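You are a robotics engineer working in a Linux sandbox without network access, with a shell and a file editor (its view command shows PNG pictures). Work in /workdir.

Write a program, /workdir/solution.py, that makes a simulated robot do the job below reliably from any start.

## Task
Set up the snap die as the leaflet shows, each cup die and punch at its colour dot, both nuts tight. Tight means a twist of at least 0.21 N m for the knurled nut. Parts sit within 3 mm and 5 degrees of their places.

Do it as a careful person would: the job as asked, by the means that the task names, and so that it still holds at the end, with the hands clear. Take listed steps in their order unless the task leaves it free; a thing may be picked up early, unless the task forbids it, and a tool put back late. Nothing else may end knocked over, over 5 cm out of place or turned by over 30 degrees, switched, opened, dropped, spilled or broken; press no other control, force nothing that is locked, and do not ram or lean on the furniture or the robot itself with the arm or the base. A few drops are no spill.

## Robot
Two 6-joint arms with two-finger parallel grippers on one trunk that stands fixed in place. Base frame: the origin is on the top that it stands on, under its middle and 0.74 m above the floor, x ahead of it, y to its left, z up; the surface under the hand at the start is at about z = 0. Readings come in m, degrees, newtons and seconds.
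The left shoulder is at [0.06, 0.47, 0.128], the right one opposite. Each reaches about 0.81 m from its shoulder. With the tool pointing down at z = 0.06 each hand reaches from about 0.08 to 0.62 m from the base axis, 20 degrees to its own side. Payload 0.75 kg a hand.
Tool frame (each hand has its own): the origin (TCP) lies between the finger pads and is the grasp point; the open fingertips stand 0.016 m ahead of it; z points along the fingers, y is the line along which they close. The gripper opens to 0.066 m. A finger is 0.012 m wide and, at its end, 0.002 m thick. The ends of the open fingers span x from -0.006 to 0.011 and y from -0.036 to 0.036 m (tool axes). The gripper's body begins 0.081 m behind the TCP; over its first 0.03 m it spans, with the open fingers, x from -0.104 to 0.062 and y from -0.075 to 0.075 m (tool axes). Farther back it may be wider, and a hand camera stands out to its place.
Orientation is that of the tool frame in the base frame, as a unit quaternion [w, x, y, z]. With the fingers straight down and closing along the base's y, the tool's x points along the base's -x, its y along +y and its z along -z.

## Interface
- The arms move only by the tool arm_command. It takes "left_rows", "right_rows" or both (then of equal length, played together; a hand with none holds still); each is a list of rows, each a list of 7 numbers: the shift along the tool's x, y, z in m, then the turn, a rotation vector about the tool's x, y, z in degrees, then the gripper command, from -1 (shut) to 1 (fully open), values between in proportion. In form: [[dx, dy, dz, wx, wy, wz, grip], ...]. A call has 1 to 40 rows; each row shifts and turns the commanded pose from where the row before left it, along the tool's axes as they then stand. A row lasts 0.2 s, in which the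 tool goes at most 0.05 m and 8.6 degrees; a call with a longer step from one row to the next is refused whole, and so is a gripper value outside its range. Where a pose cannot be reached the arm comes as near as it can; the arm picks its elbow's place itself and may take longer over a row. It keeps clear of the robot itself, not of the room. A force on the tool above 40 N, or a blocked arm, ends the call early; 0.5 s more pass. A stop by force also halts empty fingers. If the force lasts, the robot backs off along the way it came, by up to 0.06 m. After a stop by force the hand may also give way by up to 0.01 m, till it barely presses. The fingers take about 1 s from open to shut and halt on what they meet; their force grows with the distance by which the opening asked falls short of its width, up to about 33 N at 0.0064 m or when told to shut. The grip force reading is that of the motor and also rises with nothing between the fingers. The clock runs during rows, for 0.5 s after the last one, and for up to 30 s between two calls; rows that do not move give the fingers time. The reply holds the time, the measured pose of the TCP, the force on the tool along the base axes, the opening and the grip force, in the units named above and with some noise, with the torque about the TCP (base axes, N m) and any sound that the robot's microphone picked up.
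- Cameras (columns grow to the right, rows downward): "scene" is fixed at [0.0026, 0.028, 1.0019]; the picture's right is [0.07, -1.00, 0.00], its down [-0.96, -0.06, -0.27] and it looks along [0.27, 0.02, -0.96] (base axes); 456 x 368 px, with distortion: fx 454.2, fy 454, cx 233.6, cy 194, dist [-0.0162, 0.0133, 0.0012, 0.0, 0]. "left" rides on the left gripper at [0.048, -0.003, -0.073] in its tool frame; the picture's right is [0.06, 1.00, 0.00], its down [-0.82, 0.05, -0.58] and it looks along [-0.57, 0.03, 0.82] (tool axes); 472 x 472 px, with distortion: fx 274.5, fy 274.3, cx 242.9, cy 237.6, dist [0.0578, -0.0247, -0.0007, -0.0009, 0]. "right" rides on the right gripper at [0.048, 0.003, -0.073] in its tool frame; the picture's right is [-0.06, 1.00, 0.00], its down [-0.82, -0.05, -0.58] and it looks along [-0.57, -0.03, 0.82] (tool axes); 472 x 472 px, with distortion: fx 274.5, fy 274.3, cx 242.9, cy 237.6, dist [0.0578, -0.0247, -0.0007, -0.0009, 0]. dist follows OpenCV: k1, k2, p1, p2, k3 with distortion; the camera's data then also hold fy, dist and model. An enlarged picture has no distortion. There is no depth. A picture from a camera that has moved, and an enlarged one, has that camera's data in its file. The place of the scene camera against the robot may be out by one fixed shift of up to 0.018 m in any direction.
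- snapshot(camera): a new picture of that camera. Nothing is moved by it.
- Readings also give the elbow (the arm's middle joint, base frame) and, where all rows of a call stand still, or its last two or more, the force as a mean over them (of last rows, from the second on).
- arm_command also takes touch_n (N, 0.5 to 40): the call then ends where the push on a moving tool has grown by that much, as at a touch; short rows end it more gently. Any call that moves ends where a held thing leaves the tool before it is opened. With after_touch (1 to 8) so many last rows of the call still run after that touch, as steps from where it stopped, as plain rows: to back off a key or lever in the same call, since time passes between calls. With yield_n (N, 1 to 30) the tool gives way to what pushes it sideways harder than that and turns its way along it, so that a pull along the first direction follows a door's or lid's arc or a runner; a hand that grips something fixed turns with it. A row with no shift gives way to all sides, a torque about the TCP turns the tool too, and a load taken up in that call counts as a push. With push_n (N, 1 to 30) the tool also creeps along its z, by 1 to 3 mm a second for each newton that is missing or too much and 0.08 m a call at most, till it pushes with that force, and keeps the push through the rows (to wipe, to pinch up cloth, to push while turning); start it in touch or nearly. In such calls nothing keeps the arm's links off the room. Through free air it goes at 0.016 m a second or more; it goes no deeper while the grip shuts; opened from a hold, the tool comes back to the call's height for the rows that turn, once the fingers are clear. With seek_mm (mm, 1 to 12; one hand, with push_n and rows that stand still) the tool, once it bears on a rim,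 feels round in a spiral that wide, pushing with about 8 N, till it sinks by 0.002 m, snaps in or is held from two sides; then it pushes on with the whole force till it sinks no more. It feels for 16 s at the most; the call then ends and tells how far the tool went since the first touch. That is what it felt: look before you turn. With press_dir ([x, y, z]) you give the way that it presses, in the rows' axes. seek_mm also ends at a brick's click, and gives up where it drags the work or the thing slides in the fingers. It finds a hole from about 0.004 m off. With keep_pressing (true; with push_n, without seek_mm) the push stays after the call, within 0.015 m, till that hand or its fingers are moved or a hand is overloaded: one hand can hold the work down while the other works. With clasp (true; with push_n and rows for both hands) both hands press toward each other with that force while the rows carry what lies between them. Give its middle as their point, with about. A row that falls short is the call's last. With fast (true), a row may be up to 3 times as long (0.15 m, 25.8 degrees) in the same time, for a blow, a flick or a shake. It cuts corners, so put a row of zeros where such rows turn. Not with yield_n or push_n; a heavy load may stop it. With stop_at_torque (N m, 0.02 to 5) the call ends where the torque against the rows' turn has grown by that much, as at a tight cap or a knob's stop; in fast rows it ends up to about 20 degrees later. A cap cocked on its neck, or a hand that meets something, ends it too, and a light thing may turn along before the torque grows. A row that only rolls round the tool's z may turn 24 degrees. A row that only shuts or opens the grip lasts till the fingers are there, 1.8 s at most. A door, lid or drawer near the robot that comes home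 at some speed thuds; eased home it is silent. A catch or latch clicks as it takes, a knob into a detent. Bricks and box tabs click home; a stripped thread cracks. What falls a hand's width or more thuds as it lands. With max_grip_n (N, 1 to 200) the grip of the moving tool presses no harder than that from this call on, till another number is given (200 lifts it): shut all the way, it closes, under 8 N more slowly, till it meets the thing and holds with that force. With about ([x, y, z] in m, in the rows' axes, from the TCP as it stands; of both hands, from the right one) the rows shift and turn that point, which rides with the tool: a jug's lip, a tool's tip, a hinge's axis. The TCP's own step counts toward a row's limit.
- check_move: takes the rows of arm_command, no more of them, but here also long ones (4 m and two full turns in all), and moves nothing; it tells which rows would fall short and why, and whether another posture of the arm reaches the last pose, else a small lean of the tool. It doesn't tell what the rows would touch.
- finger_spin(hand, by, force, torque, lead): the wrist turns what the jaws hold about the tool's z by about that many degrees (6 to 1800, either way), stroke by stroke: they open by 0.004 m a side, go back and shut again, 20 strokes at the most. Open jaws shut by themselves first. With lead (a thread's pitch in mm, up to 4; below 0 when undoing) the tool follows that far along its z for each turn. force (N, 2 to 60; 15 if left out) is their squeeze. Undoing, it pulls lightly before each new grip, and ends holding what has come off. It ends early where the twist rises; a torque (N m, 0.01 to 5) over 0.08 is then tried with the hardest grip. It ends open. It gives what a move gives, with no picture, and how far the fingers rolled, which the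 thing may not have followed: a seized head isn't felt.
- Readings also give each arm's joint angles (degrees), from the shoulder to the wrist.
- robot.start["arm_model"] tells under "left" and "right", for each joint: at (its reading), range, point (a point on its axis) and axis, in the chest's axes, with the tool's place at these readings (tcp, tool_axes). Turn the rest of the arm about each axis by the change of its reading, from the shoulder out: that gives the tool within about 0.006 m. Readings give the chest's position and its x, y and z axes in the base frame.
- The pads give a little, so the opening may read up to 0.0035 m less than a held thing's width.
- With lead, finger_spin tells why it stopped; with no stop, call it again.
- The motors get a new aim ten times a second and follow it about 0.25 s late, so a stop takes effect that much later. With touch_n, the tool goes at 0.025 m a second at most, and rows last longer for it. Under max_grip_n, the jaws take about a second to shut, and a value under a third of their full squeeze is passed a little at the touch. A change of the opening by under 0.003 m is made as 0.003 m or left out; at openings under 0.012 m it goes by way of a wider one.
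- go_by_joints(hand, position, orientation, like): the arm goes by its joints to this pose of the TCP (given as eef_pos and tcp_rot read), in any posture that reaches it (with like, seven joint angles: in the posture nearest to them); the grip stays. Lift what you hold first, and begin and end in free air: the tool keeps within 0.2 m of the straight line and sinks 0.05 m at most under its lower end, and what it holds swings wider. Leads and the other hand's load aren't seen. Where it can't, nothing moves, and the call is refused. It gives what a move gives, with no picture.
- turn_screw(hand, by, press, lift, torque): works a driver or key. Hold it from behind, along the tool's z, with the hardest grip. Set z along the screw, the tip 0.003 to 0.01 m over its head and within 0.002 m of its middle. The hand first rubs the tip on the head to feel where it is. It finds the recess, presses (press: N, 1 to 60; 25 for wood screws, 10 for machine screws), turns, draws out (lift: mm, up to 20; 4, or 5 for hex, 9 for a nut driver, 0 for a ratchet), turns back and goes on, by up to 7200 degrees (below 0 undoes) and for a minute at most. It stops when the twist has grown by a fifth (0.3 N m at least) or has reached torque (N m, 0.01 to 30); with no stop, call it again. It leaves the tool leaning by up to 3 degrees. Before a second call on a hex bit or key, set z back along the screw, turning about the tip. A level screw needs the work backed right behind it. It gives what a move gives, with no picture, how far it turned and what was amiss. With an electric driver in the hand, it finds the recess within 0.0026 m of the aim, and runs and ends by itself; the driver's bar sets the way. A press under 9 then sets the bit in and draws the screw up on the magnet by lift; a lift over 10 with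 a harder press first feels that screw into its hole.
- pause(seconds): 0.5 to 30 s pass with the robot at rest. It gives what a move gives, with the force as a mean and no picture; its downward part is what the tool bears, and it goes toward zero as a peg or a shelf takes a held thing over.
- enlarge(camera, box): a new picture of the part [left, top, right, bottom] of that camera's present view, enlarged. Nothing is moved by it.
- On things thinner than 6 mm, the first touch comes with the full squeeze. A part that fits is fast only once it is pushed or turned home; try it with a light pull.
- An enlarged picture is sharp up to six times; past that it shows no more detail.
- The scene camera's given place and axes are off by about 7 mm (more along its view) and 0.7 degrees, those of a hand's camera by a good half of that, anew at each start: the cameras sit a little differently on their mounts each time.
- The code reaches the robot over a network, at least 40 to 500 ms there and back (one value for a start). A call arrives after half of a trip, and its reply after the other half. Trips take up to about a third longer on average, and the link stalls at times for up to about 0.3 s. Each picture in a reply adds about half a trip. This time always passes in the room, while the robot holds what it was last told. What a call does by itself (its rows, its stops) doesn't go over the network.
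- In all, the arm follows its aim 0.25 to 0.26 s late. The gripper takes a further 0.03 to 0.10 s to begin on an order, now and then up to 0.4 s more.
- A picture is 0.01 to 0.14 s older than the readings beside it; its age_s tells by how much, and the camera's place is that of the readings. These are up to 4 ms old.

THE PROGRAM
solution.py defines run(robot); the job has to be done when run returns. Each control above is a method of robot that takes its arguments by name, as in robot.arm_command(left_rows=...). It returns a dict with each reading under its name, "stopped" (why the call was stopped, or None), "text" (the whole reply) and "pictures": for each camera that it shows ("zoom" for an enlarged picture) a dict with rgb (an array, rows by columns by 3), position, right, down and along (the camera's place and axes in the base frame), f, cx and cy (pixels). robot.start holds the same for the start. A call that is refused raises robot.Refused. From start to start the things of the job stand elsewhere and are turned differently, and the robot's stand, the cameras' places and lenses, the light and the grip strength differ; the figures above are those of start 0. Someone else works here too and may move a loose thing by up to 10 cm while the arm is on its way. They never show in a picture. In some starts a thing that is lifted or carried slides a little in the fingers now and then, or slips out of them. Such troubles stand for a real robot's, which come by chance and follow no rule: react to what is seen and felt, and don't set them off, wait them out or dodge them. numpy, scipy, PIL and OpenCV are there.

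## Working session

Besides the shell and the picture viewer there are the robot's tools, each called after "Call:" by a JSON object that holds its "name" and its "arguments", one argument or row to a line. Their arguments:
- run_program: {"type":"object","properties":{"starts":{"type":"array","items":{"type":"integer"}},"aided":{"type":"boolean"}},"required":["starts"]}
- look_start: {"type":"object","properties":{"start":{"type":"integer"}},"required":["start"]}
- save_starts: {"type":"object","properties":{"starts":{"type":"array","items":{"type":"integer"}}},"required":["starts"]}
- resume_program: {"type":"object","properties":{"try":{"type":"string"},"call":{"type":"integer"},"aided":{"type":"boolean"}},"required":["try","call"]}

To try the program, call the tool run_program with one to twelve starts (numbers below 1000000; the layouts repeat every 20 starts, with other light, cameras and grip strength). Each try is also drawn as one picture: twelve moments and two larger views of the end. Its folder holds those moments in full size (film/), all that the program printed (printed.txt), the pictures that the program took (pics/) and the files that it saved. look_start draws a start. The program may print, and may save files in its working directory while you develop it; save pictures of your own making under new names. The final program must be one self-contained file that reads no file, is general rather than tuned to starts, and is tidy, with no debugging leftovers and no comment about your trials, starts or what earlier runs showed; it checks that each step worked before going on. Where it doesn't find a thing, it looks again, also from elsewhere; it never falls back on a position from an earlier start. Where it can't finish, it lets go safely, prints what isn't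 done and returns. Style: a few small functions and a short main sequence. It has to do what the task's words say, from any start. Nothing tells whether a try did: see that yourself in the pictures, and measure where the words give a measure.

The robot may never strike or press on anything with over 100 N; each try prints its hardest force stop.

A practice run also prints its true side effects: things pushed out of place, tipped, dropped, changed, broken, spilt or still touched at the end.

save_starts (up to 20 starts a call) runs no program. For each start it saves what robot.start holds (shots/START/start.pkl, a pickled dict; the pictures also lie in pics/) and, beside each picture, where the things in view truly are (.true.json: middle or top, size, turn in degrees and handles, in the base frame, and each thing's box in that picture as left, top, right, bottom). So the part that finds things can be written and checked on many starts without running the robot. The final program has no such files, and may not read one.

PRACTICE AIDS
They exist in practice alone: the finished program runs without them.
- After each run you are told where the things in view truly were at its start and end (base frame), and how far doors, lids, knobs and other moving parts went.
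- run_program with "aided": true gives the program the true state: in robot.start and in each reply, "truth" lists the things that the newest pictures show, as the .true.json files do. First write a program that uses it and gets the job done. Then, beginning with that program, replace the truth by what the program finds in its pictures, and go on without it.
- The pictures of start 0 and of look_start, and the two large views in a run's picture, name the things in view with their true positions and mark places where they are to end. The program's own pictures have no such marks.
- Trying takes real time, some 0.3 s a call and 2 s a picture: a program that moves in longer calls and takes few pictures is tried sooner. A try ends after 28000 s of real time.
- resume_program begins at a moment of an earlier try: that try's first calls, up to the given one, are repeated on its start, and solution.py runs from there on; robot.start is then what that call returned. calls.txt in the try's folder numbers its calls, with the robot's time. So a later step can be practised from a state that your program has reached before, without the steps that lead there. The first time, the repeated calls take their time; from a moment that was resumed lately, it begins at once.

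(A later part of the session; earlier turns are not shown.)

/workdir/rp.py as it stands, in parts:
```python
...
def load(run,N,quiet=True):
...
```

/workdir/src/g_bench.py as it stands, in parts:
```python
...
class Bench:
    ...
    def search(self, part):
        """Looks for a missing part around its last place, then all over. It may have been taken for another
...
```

View /workdir/v/end_c.png

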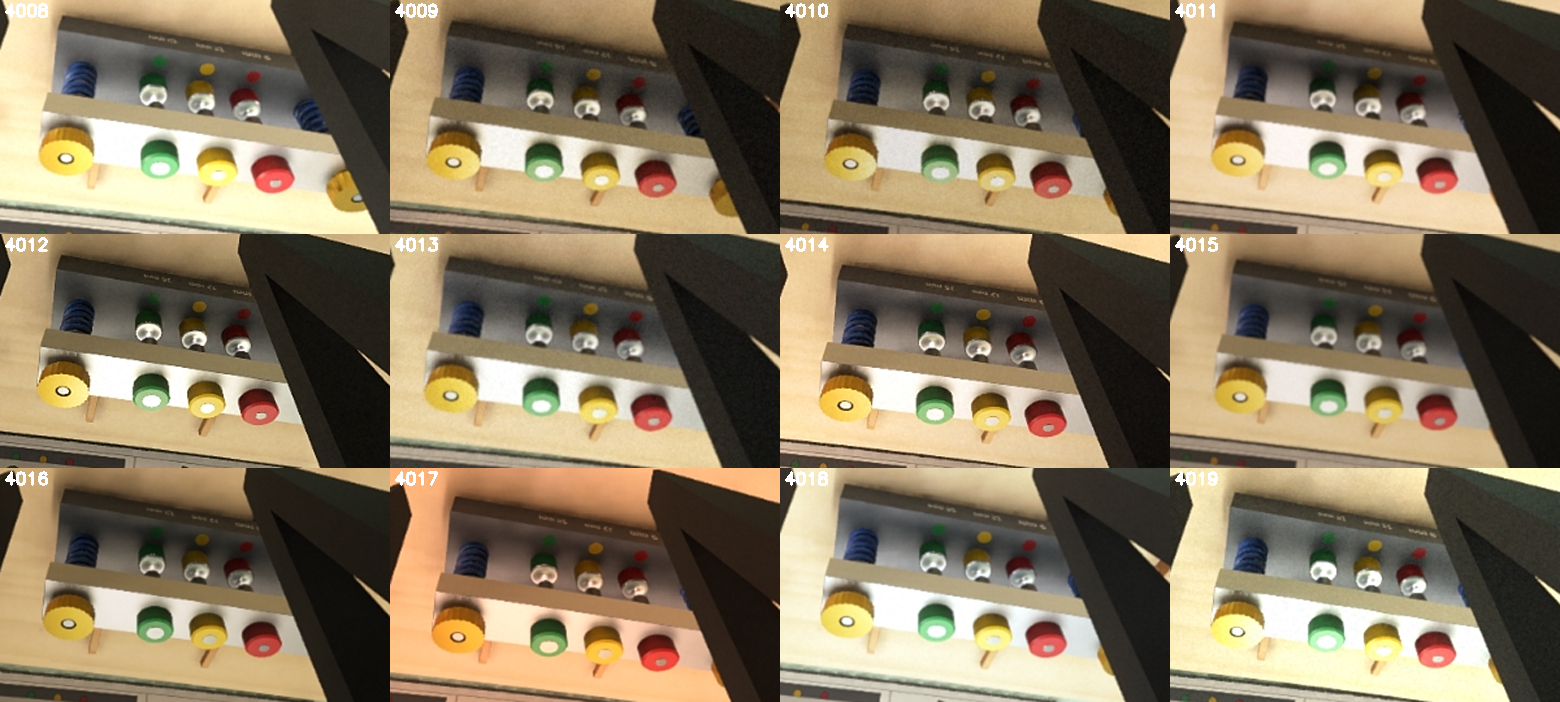

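View /workdir/runs/047_start4015/film.png

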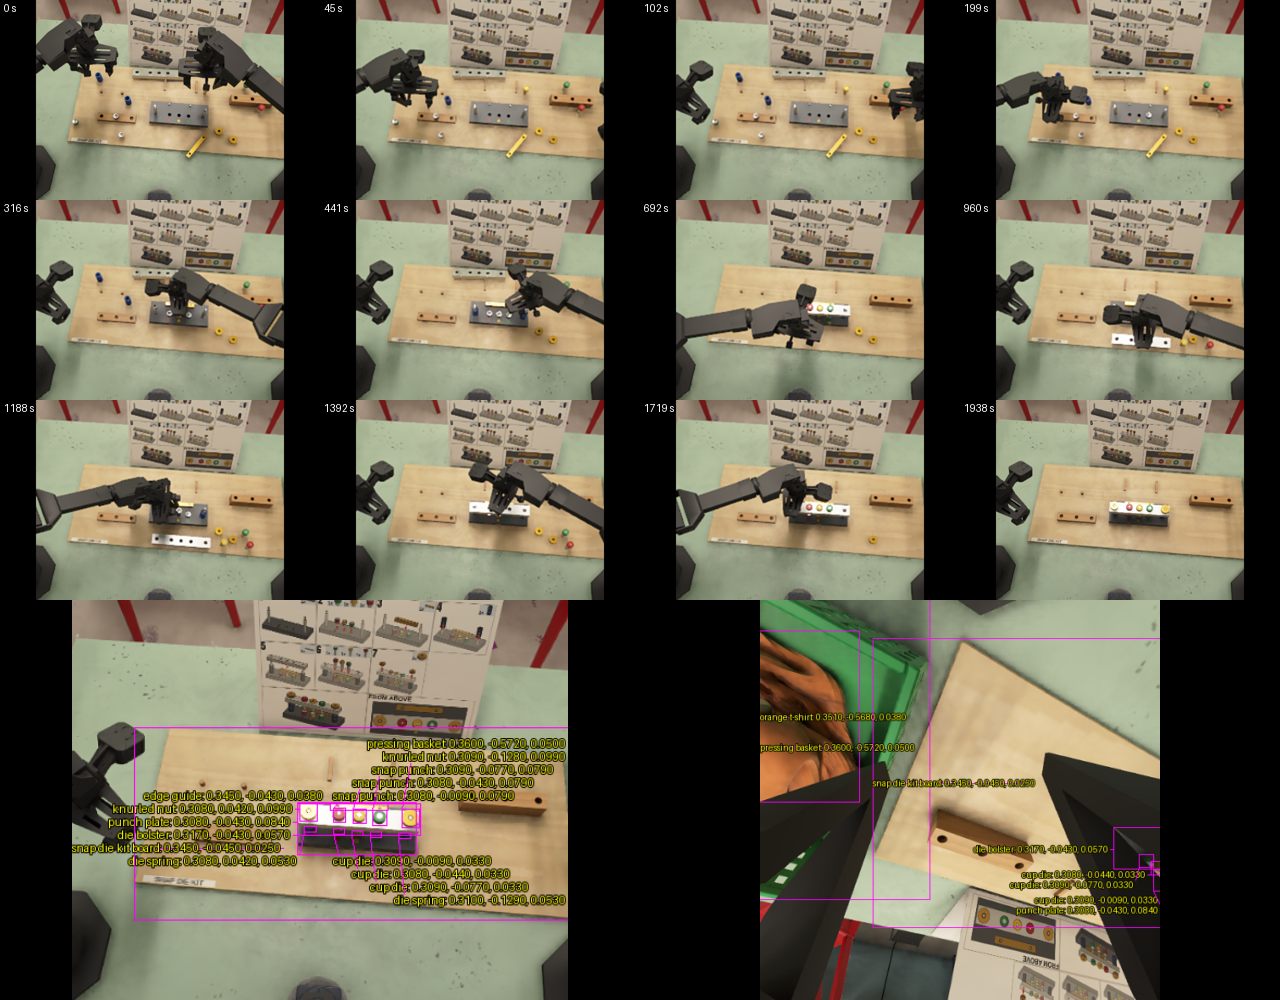

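```bash
cd /workdir && python - <<'E'
import glob, re, cv2, json, numpy as np
fs = sorted(glob.glob('runs/047_start4015/pics/*.png'), key=lambda f: int(re.search(r'/(\d+)_', f.split('pics')[1])[1]))
snaps = [l.split() for l in open('runs/047_start4015/calls.txt') if 'snapshot' in l]
print(len(fs), len(snaps))
print([f.split('/')[-1] for f in fs][:6], [f.split('/')[-1] for f in fs][-6:])
sel = []
for f in fs:
    j = json.load(open(f[:-4] + '.json'))
    sel.append((f, j))
print(sel[5][1].keys())
# views taken from the die-check pose
last = [np.array(j['position']) for f, j in sel[-2:]]
pick = [f for f, j in sel if min(np.linalg.norm(np.array(j['position']) - p) for p in last) < .008]
print(pick)
tiles = []
for f in pick[:8]:
    im = cv2.resize(cv2.imread(f)[130:370, 60:440], None, fx=1.15, fy=1.15, interpolation=cv2.INTER_CUBIC)
    cv2.putText(im, f.split('/')[-1], (4, 16), 0, .55, (255, 255, 255), 2)
    tiles.append(im)
while len(tiles) % 4: tiles.append(tiles[0] * 0)
if tiles: cv2.imwrite('v/c4015.png', np.vstack([np.hstack(tiles[i:i + 4]) for i in range(0, len(tiles), 4)]))
E
```

```text
190 187
['000_scene.png', '000_left.png', '000_right.png', '004_left.png', '007_left.png', '009_left.png'] ['755_right.png', '758_right.png', '763_right.png', '828_right.png', '830_right.png', '833_left.png']
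dict_keys(['position', 'right', 'down', 'along', 'f', 'cx', 'cy', 'fy', 'dist', 'model', 'age_s'])
['runs/047_start4015/pics/213_right.png', 'runs/047_start4015/pics/216_left.png', 'runs/047_start4015/pics/317_right.png', 'runs/047_start4015/pics/321_left.png', 'runs/047_start4015/pics/551_right.png', 'runs/047_start4015/pics/554_left.png', 'runs/047_start4015/pics/651_right.png', 'runs/047_start4015/pics/654_left.png', 'runs/047_start4015/pics/830_right.png', 'runs/047_start4015/pics/833_left.png']
```

View /workdir/v/c4015.png

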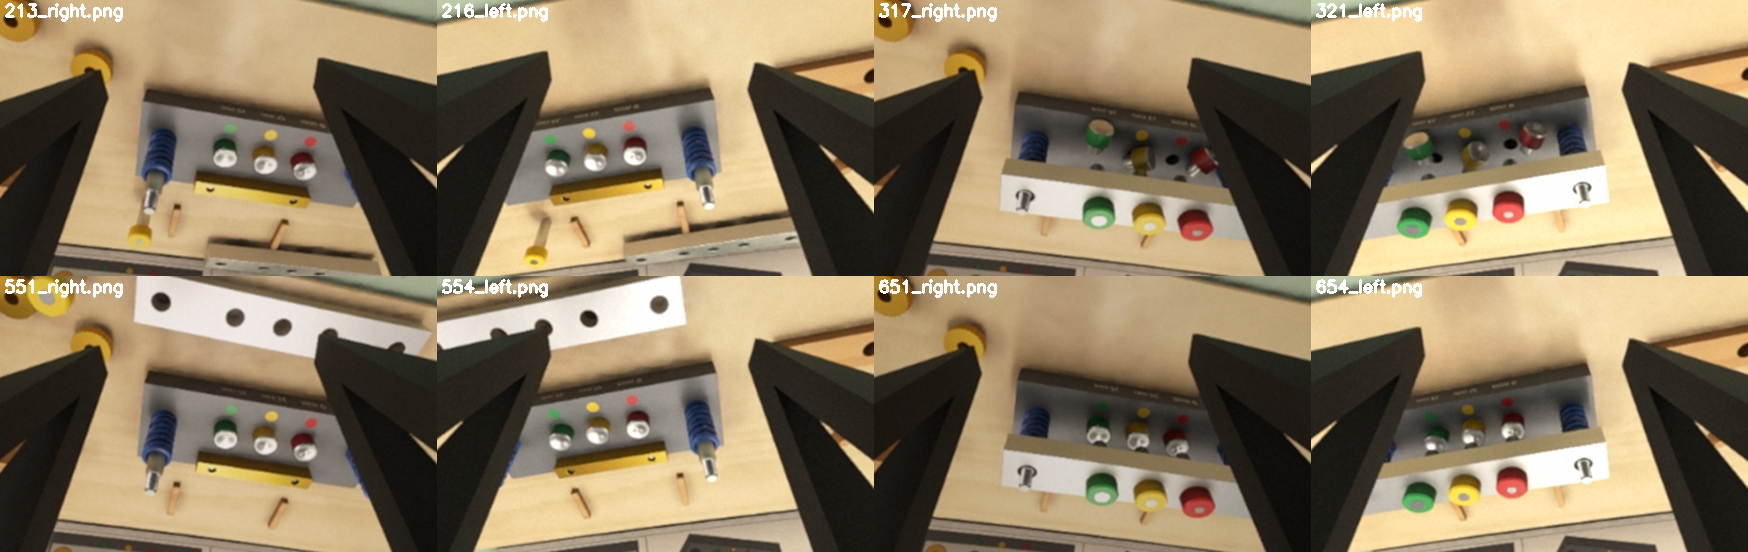

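```bash
cd /workdir && python - <<'E'
import glob, re, cv2, json, numpy as np
num = lambda f: int(re.search(r'/(\d+)_', f.split('pics')[1])[1])
fs = [f for f in sorted(glob.glob('runs/047_start4015/pics/*.png'), key=num) if 216 < num(f) < 317]
print(len(fs), [num(f) for f in fs])
tiles = []
for f in fs[:24]:
    im = cv2.resize(cv2.imread(f)[60:420, 40:440], None, fx=.75, fy=.75, interpolation=cv2.INTER_AREA)
    cv2.putText(im, f.split('/')[-1], (4, 16), 0, .55, (255, 255, 255), 2)
    tiles.append(im)
while len(tiles) % 6: tiles.append(tiles[0] * 0)
cv2.imwrite('v/d4015.png', np.vstack([np.hstack(tiles[i:i + 6]) for i in range(0, len(tiles), 6)]))
E
```

```text
24 [219, 221, 227, 238, 241, 248, 250, 252, 257, 260, 262, 268, 273, 279, 281, 283, 290, 292, 297, 299, 301, 308, 310, 315]
```

View /workdir/v/d4015.png

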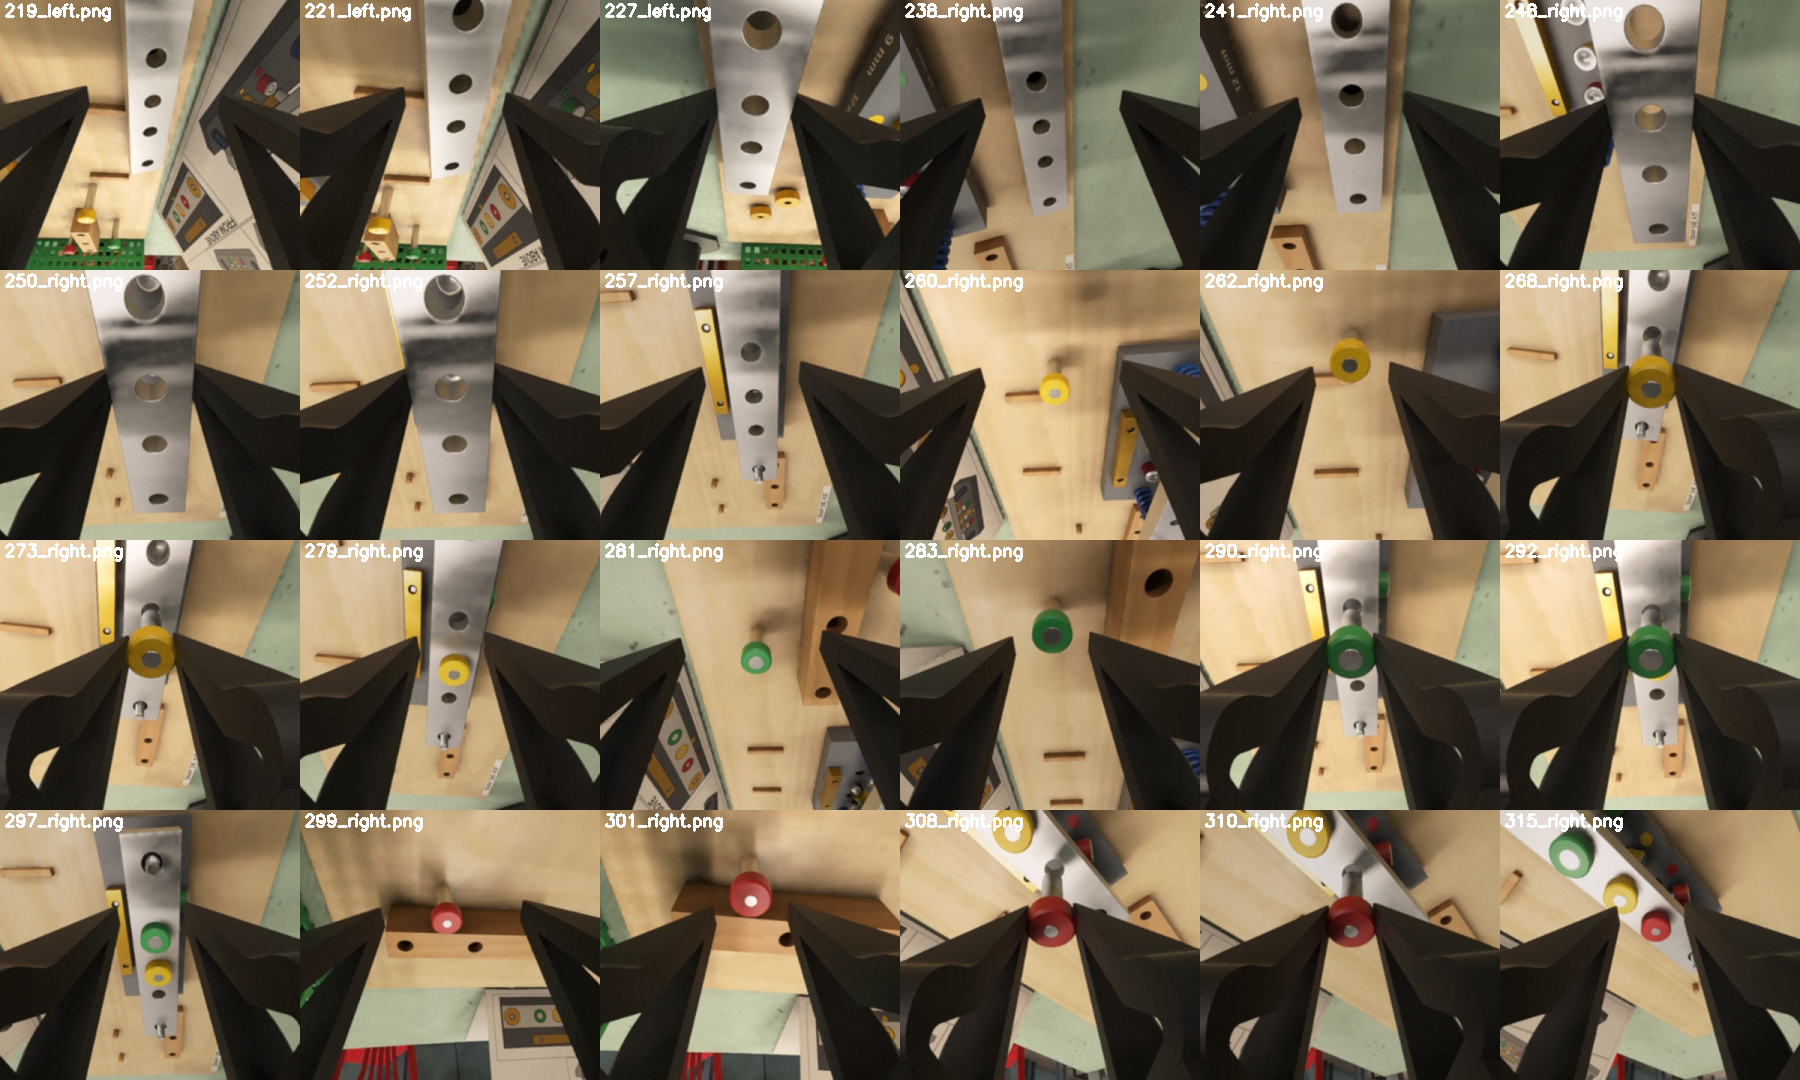

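Call:
{"name": "run_program", "arguments": {
  "starts": [4020,4021,4022,4023,4024,4025,4026,4027],
  "aided": false
}}

```text
start 4020: the program ran to its end; ended at 2241 s after 889 calls; force stops 0; side effects: none; picture: runs/048_start4020/film.png
truly, at the start (base frame, m): cup die middle [0.196, 0.284, 0.022], turned 152.0 degrees; snap punch middle [0.438, -0.299, 0.034], turned -167.0 degrees; cup die middle [0.192, 0.234, 0.022], turned -62.0 degrees; snap punch middle [0.464, -0.149, 0.034], turned 179.0 degrees; cup die middle [0.219, 0.358, 0.022], turned 162.0 degrees; snap punch middle [0.33, -0.186, 0.034], turned 68.0 degrees; die spring middle [0.273, 0.184, 0.032], turned 10.0 degrees; die spring middle [0.359, 0.191, 0.032], turned -164.0 degrees; edge guide middle [0.165, -0.066, 0.013], turned -61.0 degrees; punch plate middle [0.417, 0.151, 0.023], turned 82.0 degrees; knurled nut middle [0.285, -0.125, 0.016], turned -90.0 degrees; knurled nut middle [0.251, -0.219, 0.016], turned -54.0 degrees; die bolster middle [0.315, 0.055, 0.057], turned -90.0 degrees; snap die kit board middle [0.345, 0.055, 0.025], turned -90.0 degrees; snap die leaflet middle [0.612, 0.055, 0.133], turned -90.0 degrees
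truly, at the end (base frame, m): cup die middle [0.3, 0.096, 0.033], turned 65.0 degrees; snap punch middle [0.301, 0.095, 0.079], turned -89.0 degrees; cup die middle [0.3, 0.062, 0.033], turned -66.0 degrees; snap punch middle [0.301, 0.061, 0.079], turned -177.0 degrees; cup die middle [0.3, 0.027, 0.033], turned -21.0 degrees; snap punch middle [0.299, 0.028, 0.079], turned -47.0 degrees; die spring middle [0.299, -0.024, 0.053], turned 9.0 degrees; die spring middle [0.301, 0.147, 0.053], turned 177.0 degrees; edge guide middle [0.338, 0.061, 0.038], turned -91.0 degrees; punch plate middle [0.3, 0.062, 0.084], turned 89.0 degrees; knurled nut middle [0.301, 0.146, 0.099], turned -119.0 degrees; knurled nut middle [0.299, -0.024, 0.099], turned -31.0 degrees; orange t-shirt middle [0.351, -0.468, 0.038], its own corners (two of the hem, then the upper outer ends) [[0.359, -0.548, 0.006], [0.347, -0.477, 0.005], [0.449, -0.419, 0.005], [0.275, -0.523, 0.005]], the middle of its top edge [0.375, -0.381, 0.012], 20% lying open; pressing basket middle [0.36, -0.472, 0.05], turned 0.0 degrees; die bolster middle [0.308, 0.061, 0.057], turned -91.0 degrees; snap die kit board middle [0.345, 0.055, 0.025], turned -90.0 degrees
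punch plate: it slipped out of the fingers
red cup die: it is not under the hand
red cup die: it is not where it was
red cup die: the fingers could not get at it
The snap die is set up.

start 4021: the program ran to its end; ended at 1171 s after 489 calls; force stops 0; side effects: none; picture: runs/048_start4021/film.png
truly, at the start (base frame, m): cup die middle [0.211, 0.154, 0.022], turned -31.0 degrees; snap punch middle [0.356, -0.355, 0.034], turned 39.0 degrees; cup die middle [0.212, 0.114, 0.022], turned -47.0 degrees; snap punch middle [0.364, -0.183, 0.034], turned 161.0 degrees; cup die middle [0.222, 0.3, 0.022], turned 97.0 degrees; snap punch middle [0.421, -0.292, 0.034], turned -113.0 degrees; die spring middle [0.432, 0.303, 0.032], turned 38.0 degrees; die spring middle [0.39, 0.054, 0.032], turned -117.0 degrees; edge guide middle [0.164, -0.164, 0.007], turned 97.0 degrees; punch plate middle [0.457, -0.068, 0.025], turned -102.0 degrees; knurled nut middle [0.225, -0.184, 0.016], turned -170.0 degrees; knurled nut middle [0.287, -0.339, 0.016], turned 45.0 degrees; die bolster middle [0.315, -0.045, 0.057], turned -90.0 degrees; snap die kit board middle [0.345, -0.045, 0.025], turned -90.0 degrees; snap die leaflet middle [0.612, -0.045, 0.133], turned -90.0 degrees
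truly, at the end (base frame, m): cup die middle [0.307, -0.011, 0.033], turned -35.0 degrees; snap punch middle [0.308, -0.011, 0.079], turned 89.0 degrees; cup die middle [0.307, -0.045, 0.033], turned 24.0 degrees; snap punch middle [0.308, -0.046, 0.079], turned -177.0 degrees; cup die middle [0.307, -0.08, 0.033], turned -40.0 degrees; snap punch middle [0.308, -0.08, 0.079], turned -133.0 degrees; die spring middle [0.308, 0.039, 0.053], turned 58.0 degrees; die spring middle [0.308, -0.13, 0.053], turned -116.0 degrees; edge guide middle [0.344, -0.046, 0.038], turned 90.0 degrees; punch plate middle [0.308, -0.045, 0.084], turned -90.0 degrees; knurled nut middle [0.307, 0.04, 0.099], turned -71.0 degrees; knurled nut middle [0.307, -0.13, 0.099], turned 21.0 degrees; orange t-shirt middle [0.351, -0.568, 0.038], its own corners (two of the hem, then the upper outer ends) [[0.359, -0.648, 0.006], [0.347, -0.577, 0.005], [0.449, -0.519, 0.005], [0.275, -0.623, 0.005]], the middle of its top edge [0.375, -0.481, 0.012], 20% lying open; pressing basket middle [0.36, -0.572, 0.05], turned 0.0 degrees; die bolster middle [0.315, -0.045, 0.057], turned -90.0 degrees; snap die kit board middle [0.345, -0.045, 0.025], turned -90.0 degrees
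The snap die is set up.

start 4022: the program ran to its end; ended at 1578 s after 565 calls; force stops 0; side effects: none; picture: runs/048_start4022/film.png
truly, at the start (base frame, m): cup die middle [0.198, 0.194, 0.022], turned -7.0 degrees; snap punch middle [0.303, -0.357, 0.034], turned -45.0 degrees; cup die middle [0.244, 0.155, 0.022], turned -93.0 degrees; snap punch middle [0.415, -0.182, 0.034], turned 154.0 degrees; cup die middle [0.169, 0.245, 0.013], turned 119.0 degrees; snap punch middle [0.362, -0.246, 0.035], turned -23.0 degrees; die spring middle [0.354, 0.374, 0.032], turned -58.0 degrees; die spring middle [0.332, 0.205, 0.032], turned 102.0 degrees; edge guide middle [0.125, 0.05, 0.007], turned 110.0 degrees; punch plate middle [0.474, 0.088, 0.022], turned -97.0 degrees; knurled nut middle [0.226, -0.142, 0.016], turned 43.0 degrees; knurled nut middle [0.188, -0.222, 0.016], turned -98.0 degrees; die bolster middle [0.315, 0.005, 0.057], turned -90.0 degrees; snap die kit board middle [0.345, 0.005, 0.025], turned -90.0 degrees; snap die leaflet middle [0.62, 0.075, 0.133], turned -90.0 degrees
truly, at the end (base frame, m): cup die middle [0.306, 0.039, 0.033], turned -10.0 degrees; snap punch middle [0.307, 0.039, 0.079], turned 76.0 degrees; cup die middle [0.306, 0.005, 0.033], turned -95.0 degrees; snap punch middle [0.306, 0.005, 0.079], turned -173.0 degrees; cup die middle [0.307, -0.029, 0.033], turned 26.0 degrees; snap punch middle [0.306, -0.029, 0.079], turned -66.0 degrees; die spring middle [0.306, 0.09, 0.053], turned -56.0 degrees; die spring middle [0.307, -0.08, 0.053], turned 2.0 degrees; edge guide middle [0.343, 0.005, 0.038], turned 90.0 degrees; punch plate middle [0.306, 0.005, 0.084], turned -90.0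 degrees; knurled nut middle [0.307, 0.09, 0.099], turned 6.0 degrees; knurled nut middle [0.307, -0.08, 0.099], turned -122.0 degrees; orange t-shirt middle [0.351, -0.518, 0.038], its own corners (two of the hem, then the upper outer ends) [[0.359, -0.598, 0.006], [0.347, -0.527, 0.005], [0.449, -0.469, 0.005], [0.275, -0.573, 0.005]], the middle of its top edge [0.375, -0.431, 0.012], 20% lying open; pressing basket middle [0.36, -0.522, 0.05], turned 0.0 degrees; die bolster middle [0.315, 0.005, 0.057], turned -90.0 degrees; snap die kit board middle [0.345, 0.005, 0.025], turned -90.0 degrees
green cup die: it is not where it was
The snap die is set up.

start 4023: the program ran to its end; ended at 1215 s after 471 calls; force stops 0; side effects: none; picture: runs/048_start4023/film.png
truly, at the start (base frame, m): cup die middle [0.206, 0.211, 0.022], turned 34.0 degrees; snap punch middle [0.389, -0.411, 0.034], turned -62.0 degrees; cup die middle [0.258, 0.099, 0.022], turned -124.0 degrees; snap punch middle [0.381, -0.207, 0.034], turned -113.0 degrees; cup die middle [0.227, 0.263, 0.022], turned -138.0 degrees; snap punch middle [0.422, -0.283, 0.034], turned 95.0 degrees; die spring middle [0.452, 0.327, 0.032], turned -19.0 degrees; die spring middle [0.315, 0.24, 0.032], turned 9.0 degrees; edge guide middle [0.197, 0.015, 0.016], turned 176.0 degrees; punch plate middle [0.456, 0.045, 0.023], turned 78.0 degrees; knurled nut middle [0.217, -0.22, 0.016], turned 26.0 degrees; knurled nut middle [0.232, -0.335, 0.016], turned 50.0 degrees; die bolster middle [0.315, -0.045, 0.057], turned -90.0 degrees; snap die kit board middle [0.345, -0.045, 0.025], turned -90.0 degrees; snap die leaflet middle [0.617, -0.071, 0.133], turned -91.0 degrees
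truly, at the end (base frame, m): cup die middle [0.307, -0.01, 0.033], turned -6.0 degrees; snap punch middle [0.307, -0.011, 0.079], turned -90.0 degrees; cup die middle [0.306, -0.044, 0.033], turned 166.0 degrees; snap punch middle [0.307, -0.045, 0.079], turned -125.0 degrees; cup die middle [0.306, -0.078, 0.033], turned 112.0 degrees; snap punch middle [0.307, -0.079, 0.079], turned 116.0 degrees; die spring middle [0.307, 0.04, 0.053], turned -29.0 degrees; die spring middle [0.307, -0.129, 0.053], turned -16.0 degrees; edge guide middle [0.344, -0.045, 0.038], turned -90.0 degrees; punch plate middle [0.307, -0.045, 0.084], turned 90.0 degrees; knurled nut middle [0.307, 0.04, 0.099], turned -55.0 degrees; knurled nut middle [0.307, -0.13, 0.099], turned -13.0 degrees; orange t-shirt middle [0.351, -0.568, 0.038], its own corners (two of the hem, then the upper outer ends) [[0.359, -0.648, 0.006], [0.347, -0.577, 0.005], [0.449, -0.519, 0.005], [0.275, -0.623, 0.005]], the middle of its top edge [0.375, -0.481, 0.012], 20% lying open; pressing basket middle [0.36, -0.572, 0.05], turned 0.0 degrees; die bolster middle [0.315, -0.045, 0.057], turned -90.0 degrees; snap die kit board middle [0.345, -0.045, 0.025], turned -90.0 degrees
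The snap die is set up.

start 4024: the program ran to its end; ended at 1201 s after 484 calls; force stops 0; side effects: none; picture: runs/048_start4024/film.png
truly, at the start (base frame, m): cup die middle [0.214, 0.171, 0.022], turned 11.0 degrees; snap punch middle [0.358, -0.358, 0.034], turned 135.0 degrees; cup die middle [0.166, 0.118, 0.013], turned 103.0 degrees; cup die middle [0.194, 0.234, 0.022], turned 31.0 degrees; snap punch middle [0.446, -0.301, 0.034], turned -42.0 degrees; die spring middle [0.348, 0.333, 0.032], turned -164.0 degrees; die spring middle [0.374, 0.116, 0.032], turned 21.0 degrees; edge guide middle [0.222, -0.128, 0.016], turned -122.0 degrees; punch plate middle [0.42, -0.013, 0.024], turned 70.0 degrees; knurled nut middle [0.297, -0.274, 0.016], turned -1.0 degrees; knurled nut middle [0.275, -0.336, 0.016], turned -58.0 degrees; die bolster middle [0.315, -0.045, 0.057], turned -90.0 degrees; snap die kit board middle [0.345, -0.045, 0.025], turned -90.0 degrees; snap die leaflet middle [0.614, -0.093, 0.133], turned -90.0 degrees
truly, at the end (base frame, m): cup die middle [0.306, -0.011, 0.033], turned 11.0 degrees; snap punch middle [0.307, -0.012, 0.079], turned 179.0 degrees; cup die middle [0.307, -0.045, 0.033], turned 81.0 degrees; snap punch middle [0.306, -0.046, 0.079], turned 115.0 degrees; cup die middle [0.307, -0.079, 0.033], turned 121.0 degrees; snap punch middle [0.307, -0.079, 0.079], turned -43.0 degrees; die spring middle [0.307, 0.04, 0.053], turned 174.0 degrees; die spring middle [0.307, -0.13, 0.053], turned 12.0 degrees; edge guide middle [0.344, -0.045, 0.038], turned -90.0 degrees; punch plate middle [0.307, -0.046, 0.084], turned 90.0 degrees; knurled nut middle [0.307, 0.04, 0.099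], turned -47.0 degrees; knurled nut middle [0.307, -0.13, 0.099], turned -124.0 degrees; orange t-shirt middle [0.351, -0.568, 0.038], its own corners (two of the hem, then the upper outer ends) [[0.359, -0.648, 0.006], [0.347, -0.577, 0.005], [0.449, -0.519, 0.005], [0.275, -0.623, 0.005]], the middle of its top edge [0.375, -0.481, 0.012], 20% lying open; pressing basket middle [0.36, -0.572, 0.05], turned 0.0 degrees; die bolster middle [0.315, -0.045, 0.057], turned -90.0 degrees; snap die kit board middle [0.345, -0.045, 0.025], turned -90.0 degrees
truly, parts that move: tagging gun trigger slides from 0 (shut) to 14 (open) mm: -0 at the start, -0 to -0 on the way, -0 at the end
nut: it is not where it was
The snap die is set up.

start 4025: the program ran to its end; ended at 1182 s after 490 calls; force stops 0; side effects: none; picture: runs/048_start4025/film.png
truly, at the start (base frame, m): cup die middle [0.28, 0.26, 0.022], turned 145.0 degrees; snap punch middle [0.419, -0.396, 0.034], turned 169.0 degrees; cup die middle [0.215, 0.129, 0.022], turned 96.0 degrees; snap punch middle [0.317, -0.242, 0.034], turned -40.0 degrees; cup die middle [0.281, 0.313, 0.022], turned -147.0 degrees; die spring middle [0.46, 0.302, 0.032], turned -9.0 degrees; die spring middle [0.357, 0.189, 0.032], turned -104.0 degrees; edge guide middle [0.155, -0.137, 0.007], turned -89.0 degrees; punch plate middle [0.453, -0.117, 0.024], turned -79.0 degrees; knurled nut middle [0.247, -0.225, 0.016], turned -74.0 degrees; knurled nut middle [0.266, -0.325, 0.016], turned -157.0 degrees; die bolster middle [0.315, -0.045, 0.057], turned -90.0 degrees; snap die kit board middle [0.345, -0.045, 0.025], turned -90.0 degrees; snap die leaflet middle [0.612, -0.045, 0.133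], turned -90.0 degrees
truly, at the end (base frame, m): cup die middle [0.307, -0.011, 0.033], turned 155.0 degrees; snap punch middle [0.307, -0.012, 0.079], turned 148.0 degrees; cup die middle [0.307, -0.045, 0.033], turned 25.0 degrees; snap punch middle [0.307, -0.046, 0.079], turned -32.0 degrees; cup die middle [0.307, -0.079, 0.033], turned 95.0 degrees; snap punch middle [0.307, -0.08, 0.079], turned -11.0 degrees; die spring middle [0.307, 0.04, 0.053], turned -16.0 degrees; edge guide middle [0.344, -0.046, 0.038], turned -90.0 degrees; punch plate middle [0.307, -0.046, 0.084], turned -90.0 degrees; knurled nut middle [0.307, 0.04, 0.099], turned -18.0 degrees; knurled nut middle [0.307, -0.13, 0.099], turned 139.0 degrees; orange t-shirt middle [0.351, -0.568, 0.038], its own corners (two of the hem, then the upper outer ends) [[0.359, -0.648, 0.006], [0.347, -0.577, 0.005], [0.449, -0.519, 0.005], [0.275, -0.623, 0.005]], the middle of its top edge [0.375, -0.481, 0.012], 20% lying open; pressing basket middle [0.36, -0.572, 0.05], turned 0.0 degrees; die bolster middle [0.315, -0.045, 0.057], turned -90.0 degrees; snap die kit board middle [0.345, -0.045, 0.025], turned -90.0 degrees
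punch plate: it slipped out of the fingers
punch plate: it slipped out of the fingers
The snap die is set up.

start 4026: the program ran to its end; ended at 1172 s after 465 calls; force stops 0; side effects: none; picture: runs/048_start4026/film.png
truly, at the start (base frame, m): cup die middle [0.285, 0.18, 0.024], turned -90.0 degrees; snap punch middle [0.312, -0.338, 0.034], turned 119.0 degrees; cup die middle [0.175, 0.165, 0.013], turned -43.0 degrees; snap punch middle [0.323, -0.221, 0.034], turned -179.0 degrees; cup die middle [0.255, 0.224, 0.022], turned 83.0 degrees; die spring middle [0.473, 0.278, 0.032], turned 90.0 degrees; die spring middle [0.379, 0.051, 0.032], turned -95.0 degrees; edge guide middle [0.172, 0.009, 0.013], turned -119.0 degrees; punch plate middle [0.435, -0.045, 0.025], turned -90.0 degrees; knurled nut middle [0.255, -0.246, 0.016], turned 31.0 degrees; knurled nut middle [0.285, -0.295, 0.016], turned -90.0 degrees; die bolster middle [0.315, -0.045, 0.057], turned -90.0 degrees; snap die kit board middle [0.345, -0.045, 0.025], turned -90.0 degrees; snap die leaflet middle [0.62, -0.066, 0.133], turned -89.0 degrees
truly, at the end (base frame, m): cup die middle [0.307, -0.01, 0.033], turned -70.0 degrees; snap punch middle [0.306, -0.011, 0.079], turned 152.0 degrees; cup die middle [0.306, -0.044, 0.033], turned -75.0 degrees; snap punch middle [0.307, -0.045, 0.079], turned -159.0 degrees; cup die middle [0.307, -0.079, 0.033], turned 22.0 degrees; snap punch middle [0.307, -0.079, 0.079], turned -71.0 degrees; die spring middle [0.307, 0.04, 0.053], turned -22.0 degrees; edge guide middle [0.343, -0.045, 0.038], turned -90.0 degrees; punch plate middle [0.306, -0.045, 0.084], turned -90.0 degrees; knurled nut middle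 [0.307, 0.04, 0.099], turned -85.0 degrees; knurled nut middle [0.307, -0.13, 0.099], turned -155.0 degrees; orange t-shirt middle [0.351, -0.568, 0.038], its own corners (two of the hem, then the upper outer ends) [[0.359, -0.648, 0.006], [0.347, -0.577, 0.005], [0.449, -0.519, 0.005], [0.275, -0.623, 0.005]], the middle of its top edge [0.375, -0.481, 0.012], 20% lying open; pressing basket middle [0.36, -0.572, 0.05], turned 0.0 degrees; die bolster middle [0.315, -0.045, 0.057], turned -90.0 degrees; snap die kit board middle [0.345, -0.045, 0.025], turned -90.0 degrees
spring: it slipped out of the fingers
The snap die is set up.

start 4027: the program ran to its end; ended at 1319 s after 515 calls; force stops 0; side effects: none; picture: runs/048_start4027/film.png
truly, at the start (base frame, m): cup die middle [0.172, 0.197, 0.013], turned 1.0 degrees; snap punch middle [0.328, -0.347, 0.034], turned 138.0 degrees; cup die middle [0.206, 0.114, 0.022], turned -25.0 degrees; snap punch middle [0.413, -0.187, 0.034], turned -135.0 degrees; cup die middle [0.235, 0.308, 0.022], turned -146.0 degrees; snap punch middle [0.461, -0.287, 0.034], turned 4.0 degrees; die spring middle [0.42, 0.2, 0.032], turned -26.0 degrees; die spring middle [0.321, 0.197, 0.032], turned -37.0 degrees; edge guide middle [0.188, -0.07, 0.016], turned 14.0 degrees; punch plate middle [0.435, -0.045, 0.025], turned -90.0 degrees; knurled nut middle [0.243, -0.226, 0.016], turned -173.0 degrees; knurled nut middle [0.255, -0.287, 0.016], turned -112.0 degrees; die bolster middle [0.315, -0.045, 0.057], turned -90.0 degrees; snap die kit board middle [0.345, -0.045, 0.025], turned -90.0 degrees; snap die leaflet middle [0.618, -0.061, 0.133], turned -91.0 degrees
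truly, at the end (base frame, m): cup die middle [0.307, -0.011, 0.033], turned -79.0 degrees; snap punch middle [0.307, -0.01, 0.079], turned 121.0 degrees; cup die middle [0.306, -0.044, 0.033], turned -54.0 degrees; snap punch middle [0.307, -0.045, 0.079], turned -112.0 degrees; cup die middle [0.306, -0.079, 0.033], turned 166.0 degrees; snap punch middle [0.307, -0.078, 0.079], turned 2.0 degrees; die spring middle [0.307, 0.04, 0.053], turned -37.0 degrees; die spring middle [0.307, -0.129, 0.053], turned -60.0 degrees; punch plate middle [0.307, -0.045, 0.084], turned -90.0 degrees; knurled nut middle [0.307, 0.041, 0.099], turned -38.0 degrees; knurled nut middle [0.307, -0.129, 0.099], turned -140.0 degrees; orange t-shirt middle [0.351, -0.568, 0.038], its own corners (two of the hem, then the upper outer ends) [[0.359, -0.648, 0.006], [0.347, -0.577, 0.005], [0.449, -0.519, 0.005], [0.275, -0.623, 0.005]], the middle of its top edge [0.375, -0.481, 0.012], 20% lying open; pressing basket middle [0.36, -0.572, 0.05], turned 0.0 degrees; die bolster middle [0.315, -0.044, 0.057], turned -90.0 degrees; snap die kit board middle [0.345, -0.044, 0.025], turned -90.0 degrees
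green cup die: it is not where it was
green cup die: the fingers met something
green cup die: the fingers met something
green cup die: the fingers met something
The snap die is set up.
```

```bash
cd /workdir && md5sum solution.py runs/047_start4008/solution.py runs/048_start4027/solution.py && python - <<'E'
import glob, re, cv2, json, numpy as np
num = lambda f: int(re.search(r'/(\d+)_', f.split('pics')[1])[1])
def tile(f, s, k=1.15):
    im = cv2.resize(cv2.imread(f)[170:380, 70:440], None, fx=k, fy=k, interpolation=cv2.INTER_CUBIC)
    cv2.putText(im, f"{s} {f.split('/')[-1]}", (4, 16), 0, .55, (255, 255, 255), 2)
    return im
def sheet(tiles, n, name):
    while len(tiles) % n: tiles.append(tiles[0] * 0)
    cv2.imwrite(name, np.vstack([np.hstack(tiles[i:i + n]) for i in range(0, len(tiles), n)]))
tiles = []
for s in range(4020, 4028):
    fs = sorted(glob.glob(f'runs/048_start{s}/pics/*.png'), key=num)[-2:]
    tiles += [tile(f, s) for f in sorted(fs, key=lambda f: 'right' in f)]
sheet(tiles, 4, 'v/end_d.png')
# the die checks of 4020, and the last views of 4027 from over the die
fs = sorted(glob.glob('runs/048_start4020/pics/*.png'), key=num)
pos = {f: np.array(json.load(open(f[:-4] + '.json'))['position']) for f in fs}
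pick = [f for f in fs if min(np.linalg.norm(pos[f] - pos[g]) for g in fs[-2:]) < .008]
print(pick)
tiles = [tile(f, 4020) for f in pick[:12]]
while len(tiles) % 4: tiles.append(tiles[0] * 0)
fs = sorted(glob.glob('runs/048_start4027/pics/*.png'), key=num)
for f in fs[-8:-4] + fs[-4:-2]:
    im = cv2.resize(cv2.imread(f), tiles[0].shape[1::-1], interpolation=cv2.INTER_AREA)
    cv2.putText(im, f"4027 {f.split('/')[-1]}", (4, 16), 0, .55, (255, 255, 255), 2)
    tiles.append(im)
sheet(tiles, 4, 'v/end_e.png')
E
```

```text
b4465644f7f7ddf398b765965c216f9c  solution.py
b4465644f7f7ddf398b765965c216f9c  runs/047_start4008/solution.py
b4465644f7f7ddf398b765965c216f9c  runs/048_start4027/solution.py
['runs/048_start4020/pics/214_left.png', 'runs/048_start4020/pics/217_right.png', 'runs/048_start4020/pics/315_right.png', 'runs/048_start4020/pics/318_left.png', 'runs/048_start4020/pics/664_left.png', 'runs/048_start4020/pics/667_right.png', 'runs/048_start4020/pics/754_left.png', 'runs/048_start4020/pics/757_right.png', 'runs/048_start4020/pics/947_right.png', 'runs/048_start4020/pics/950_left.png']
```

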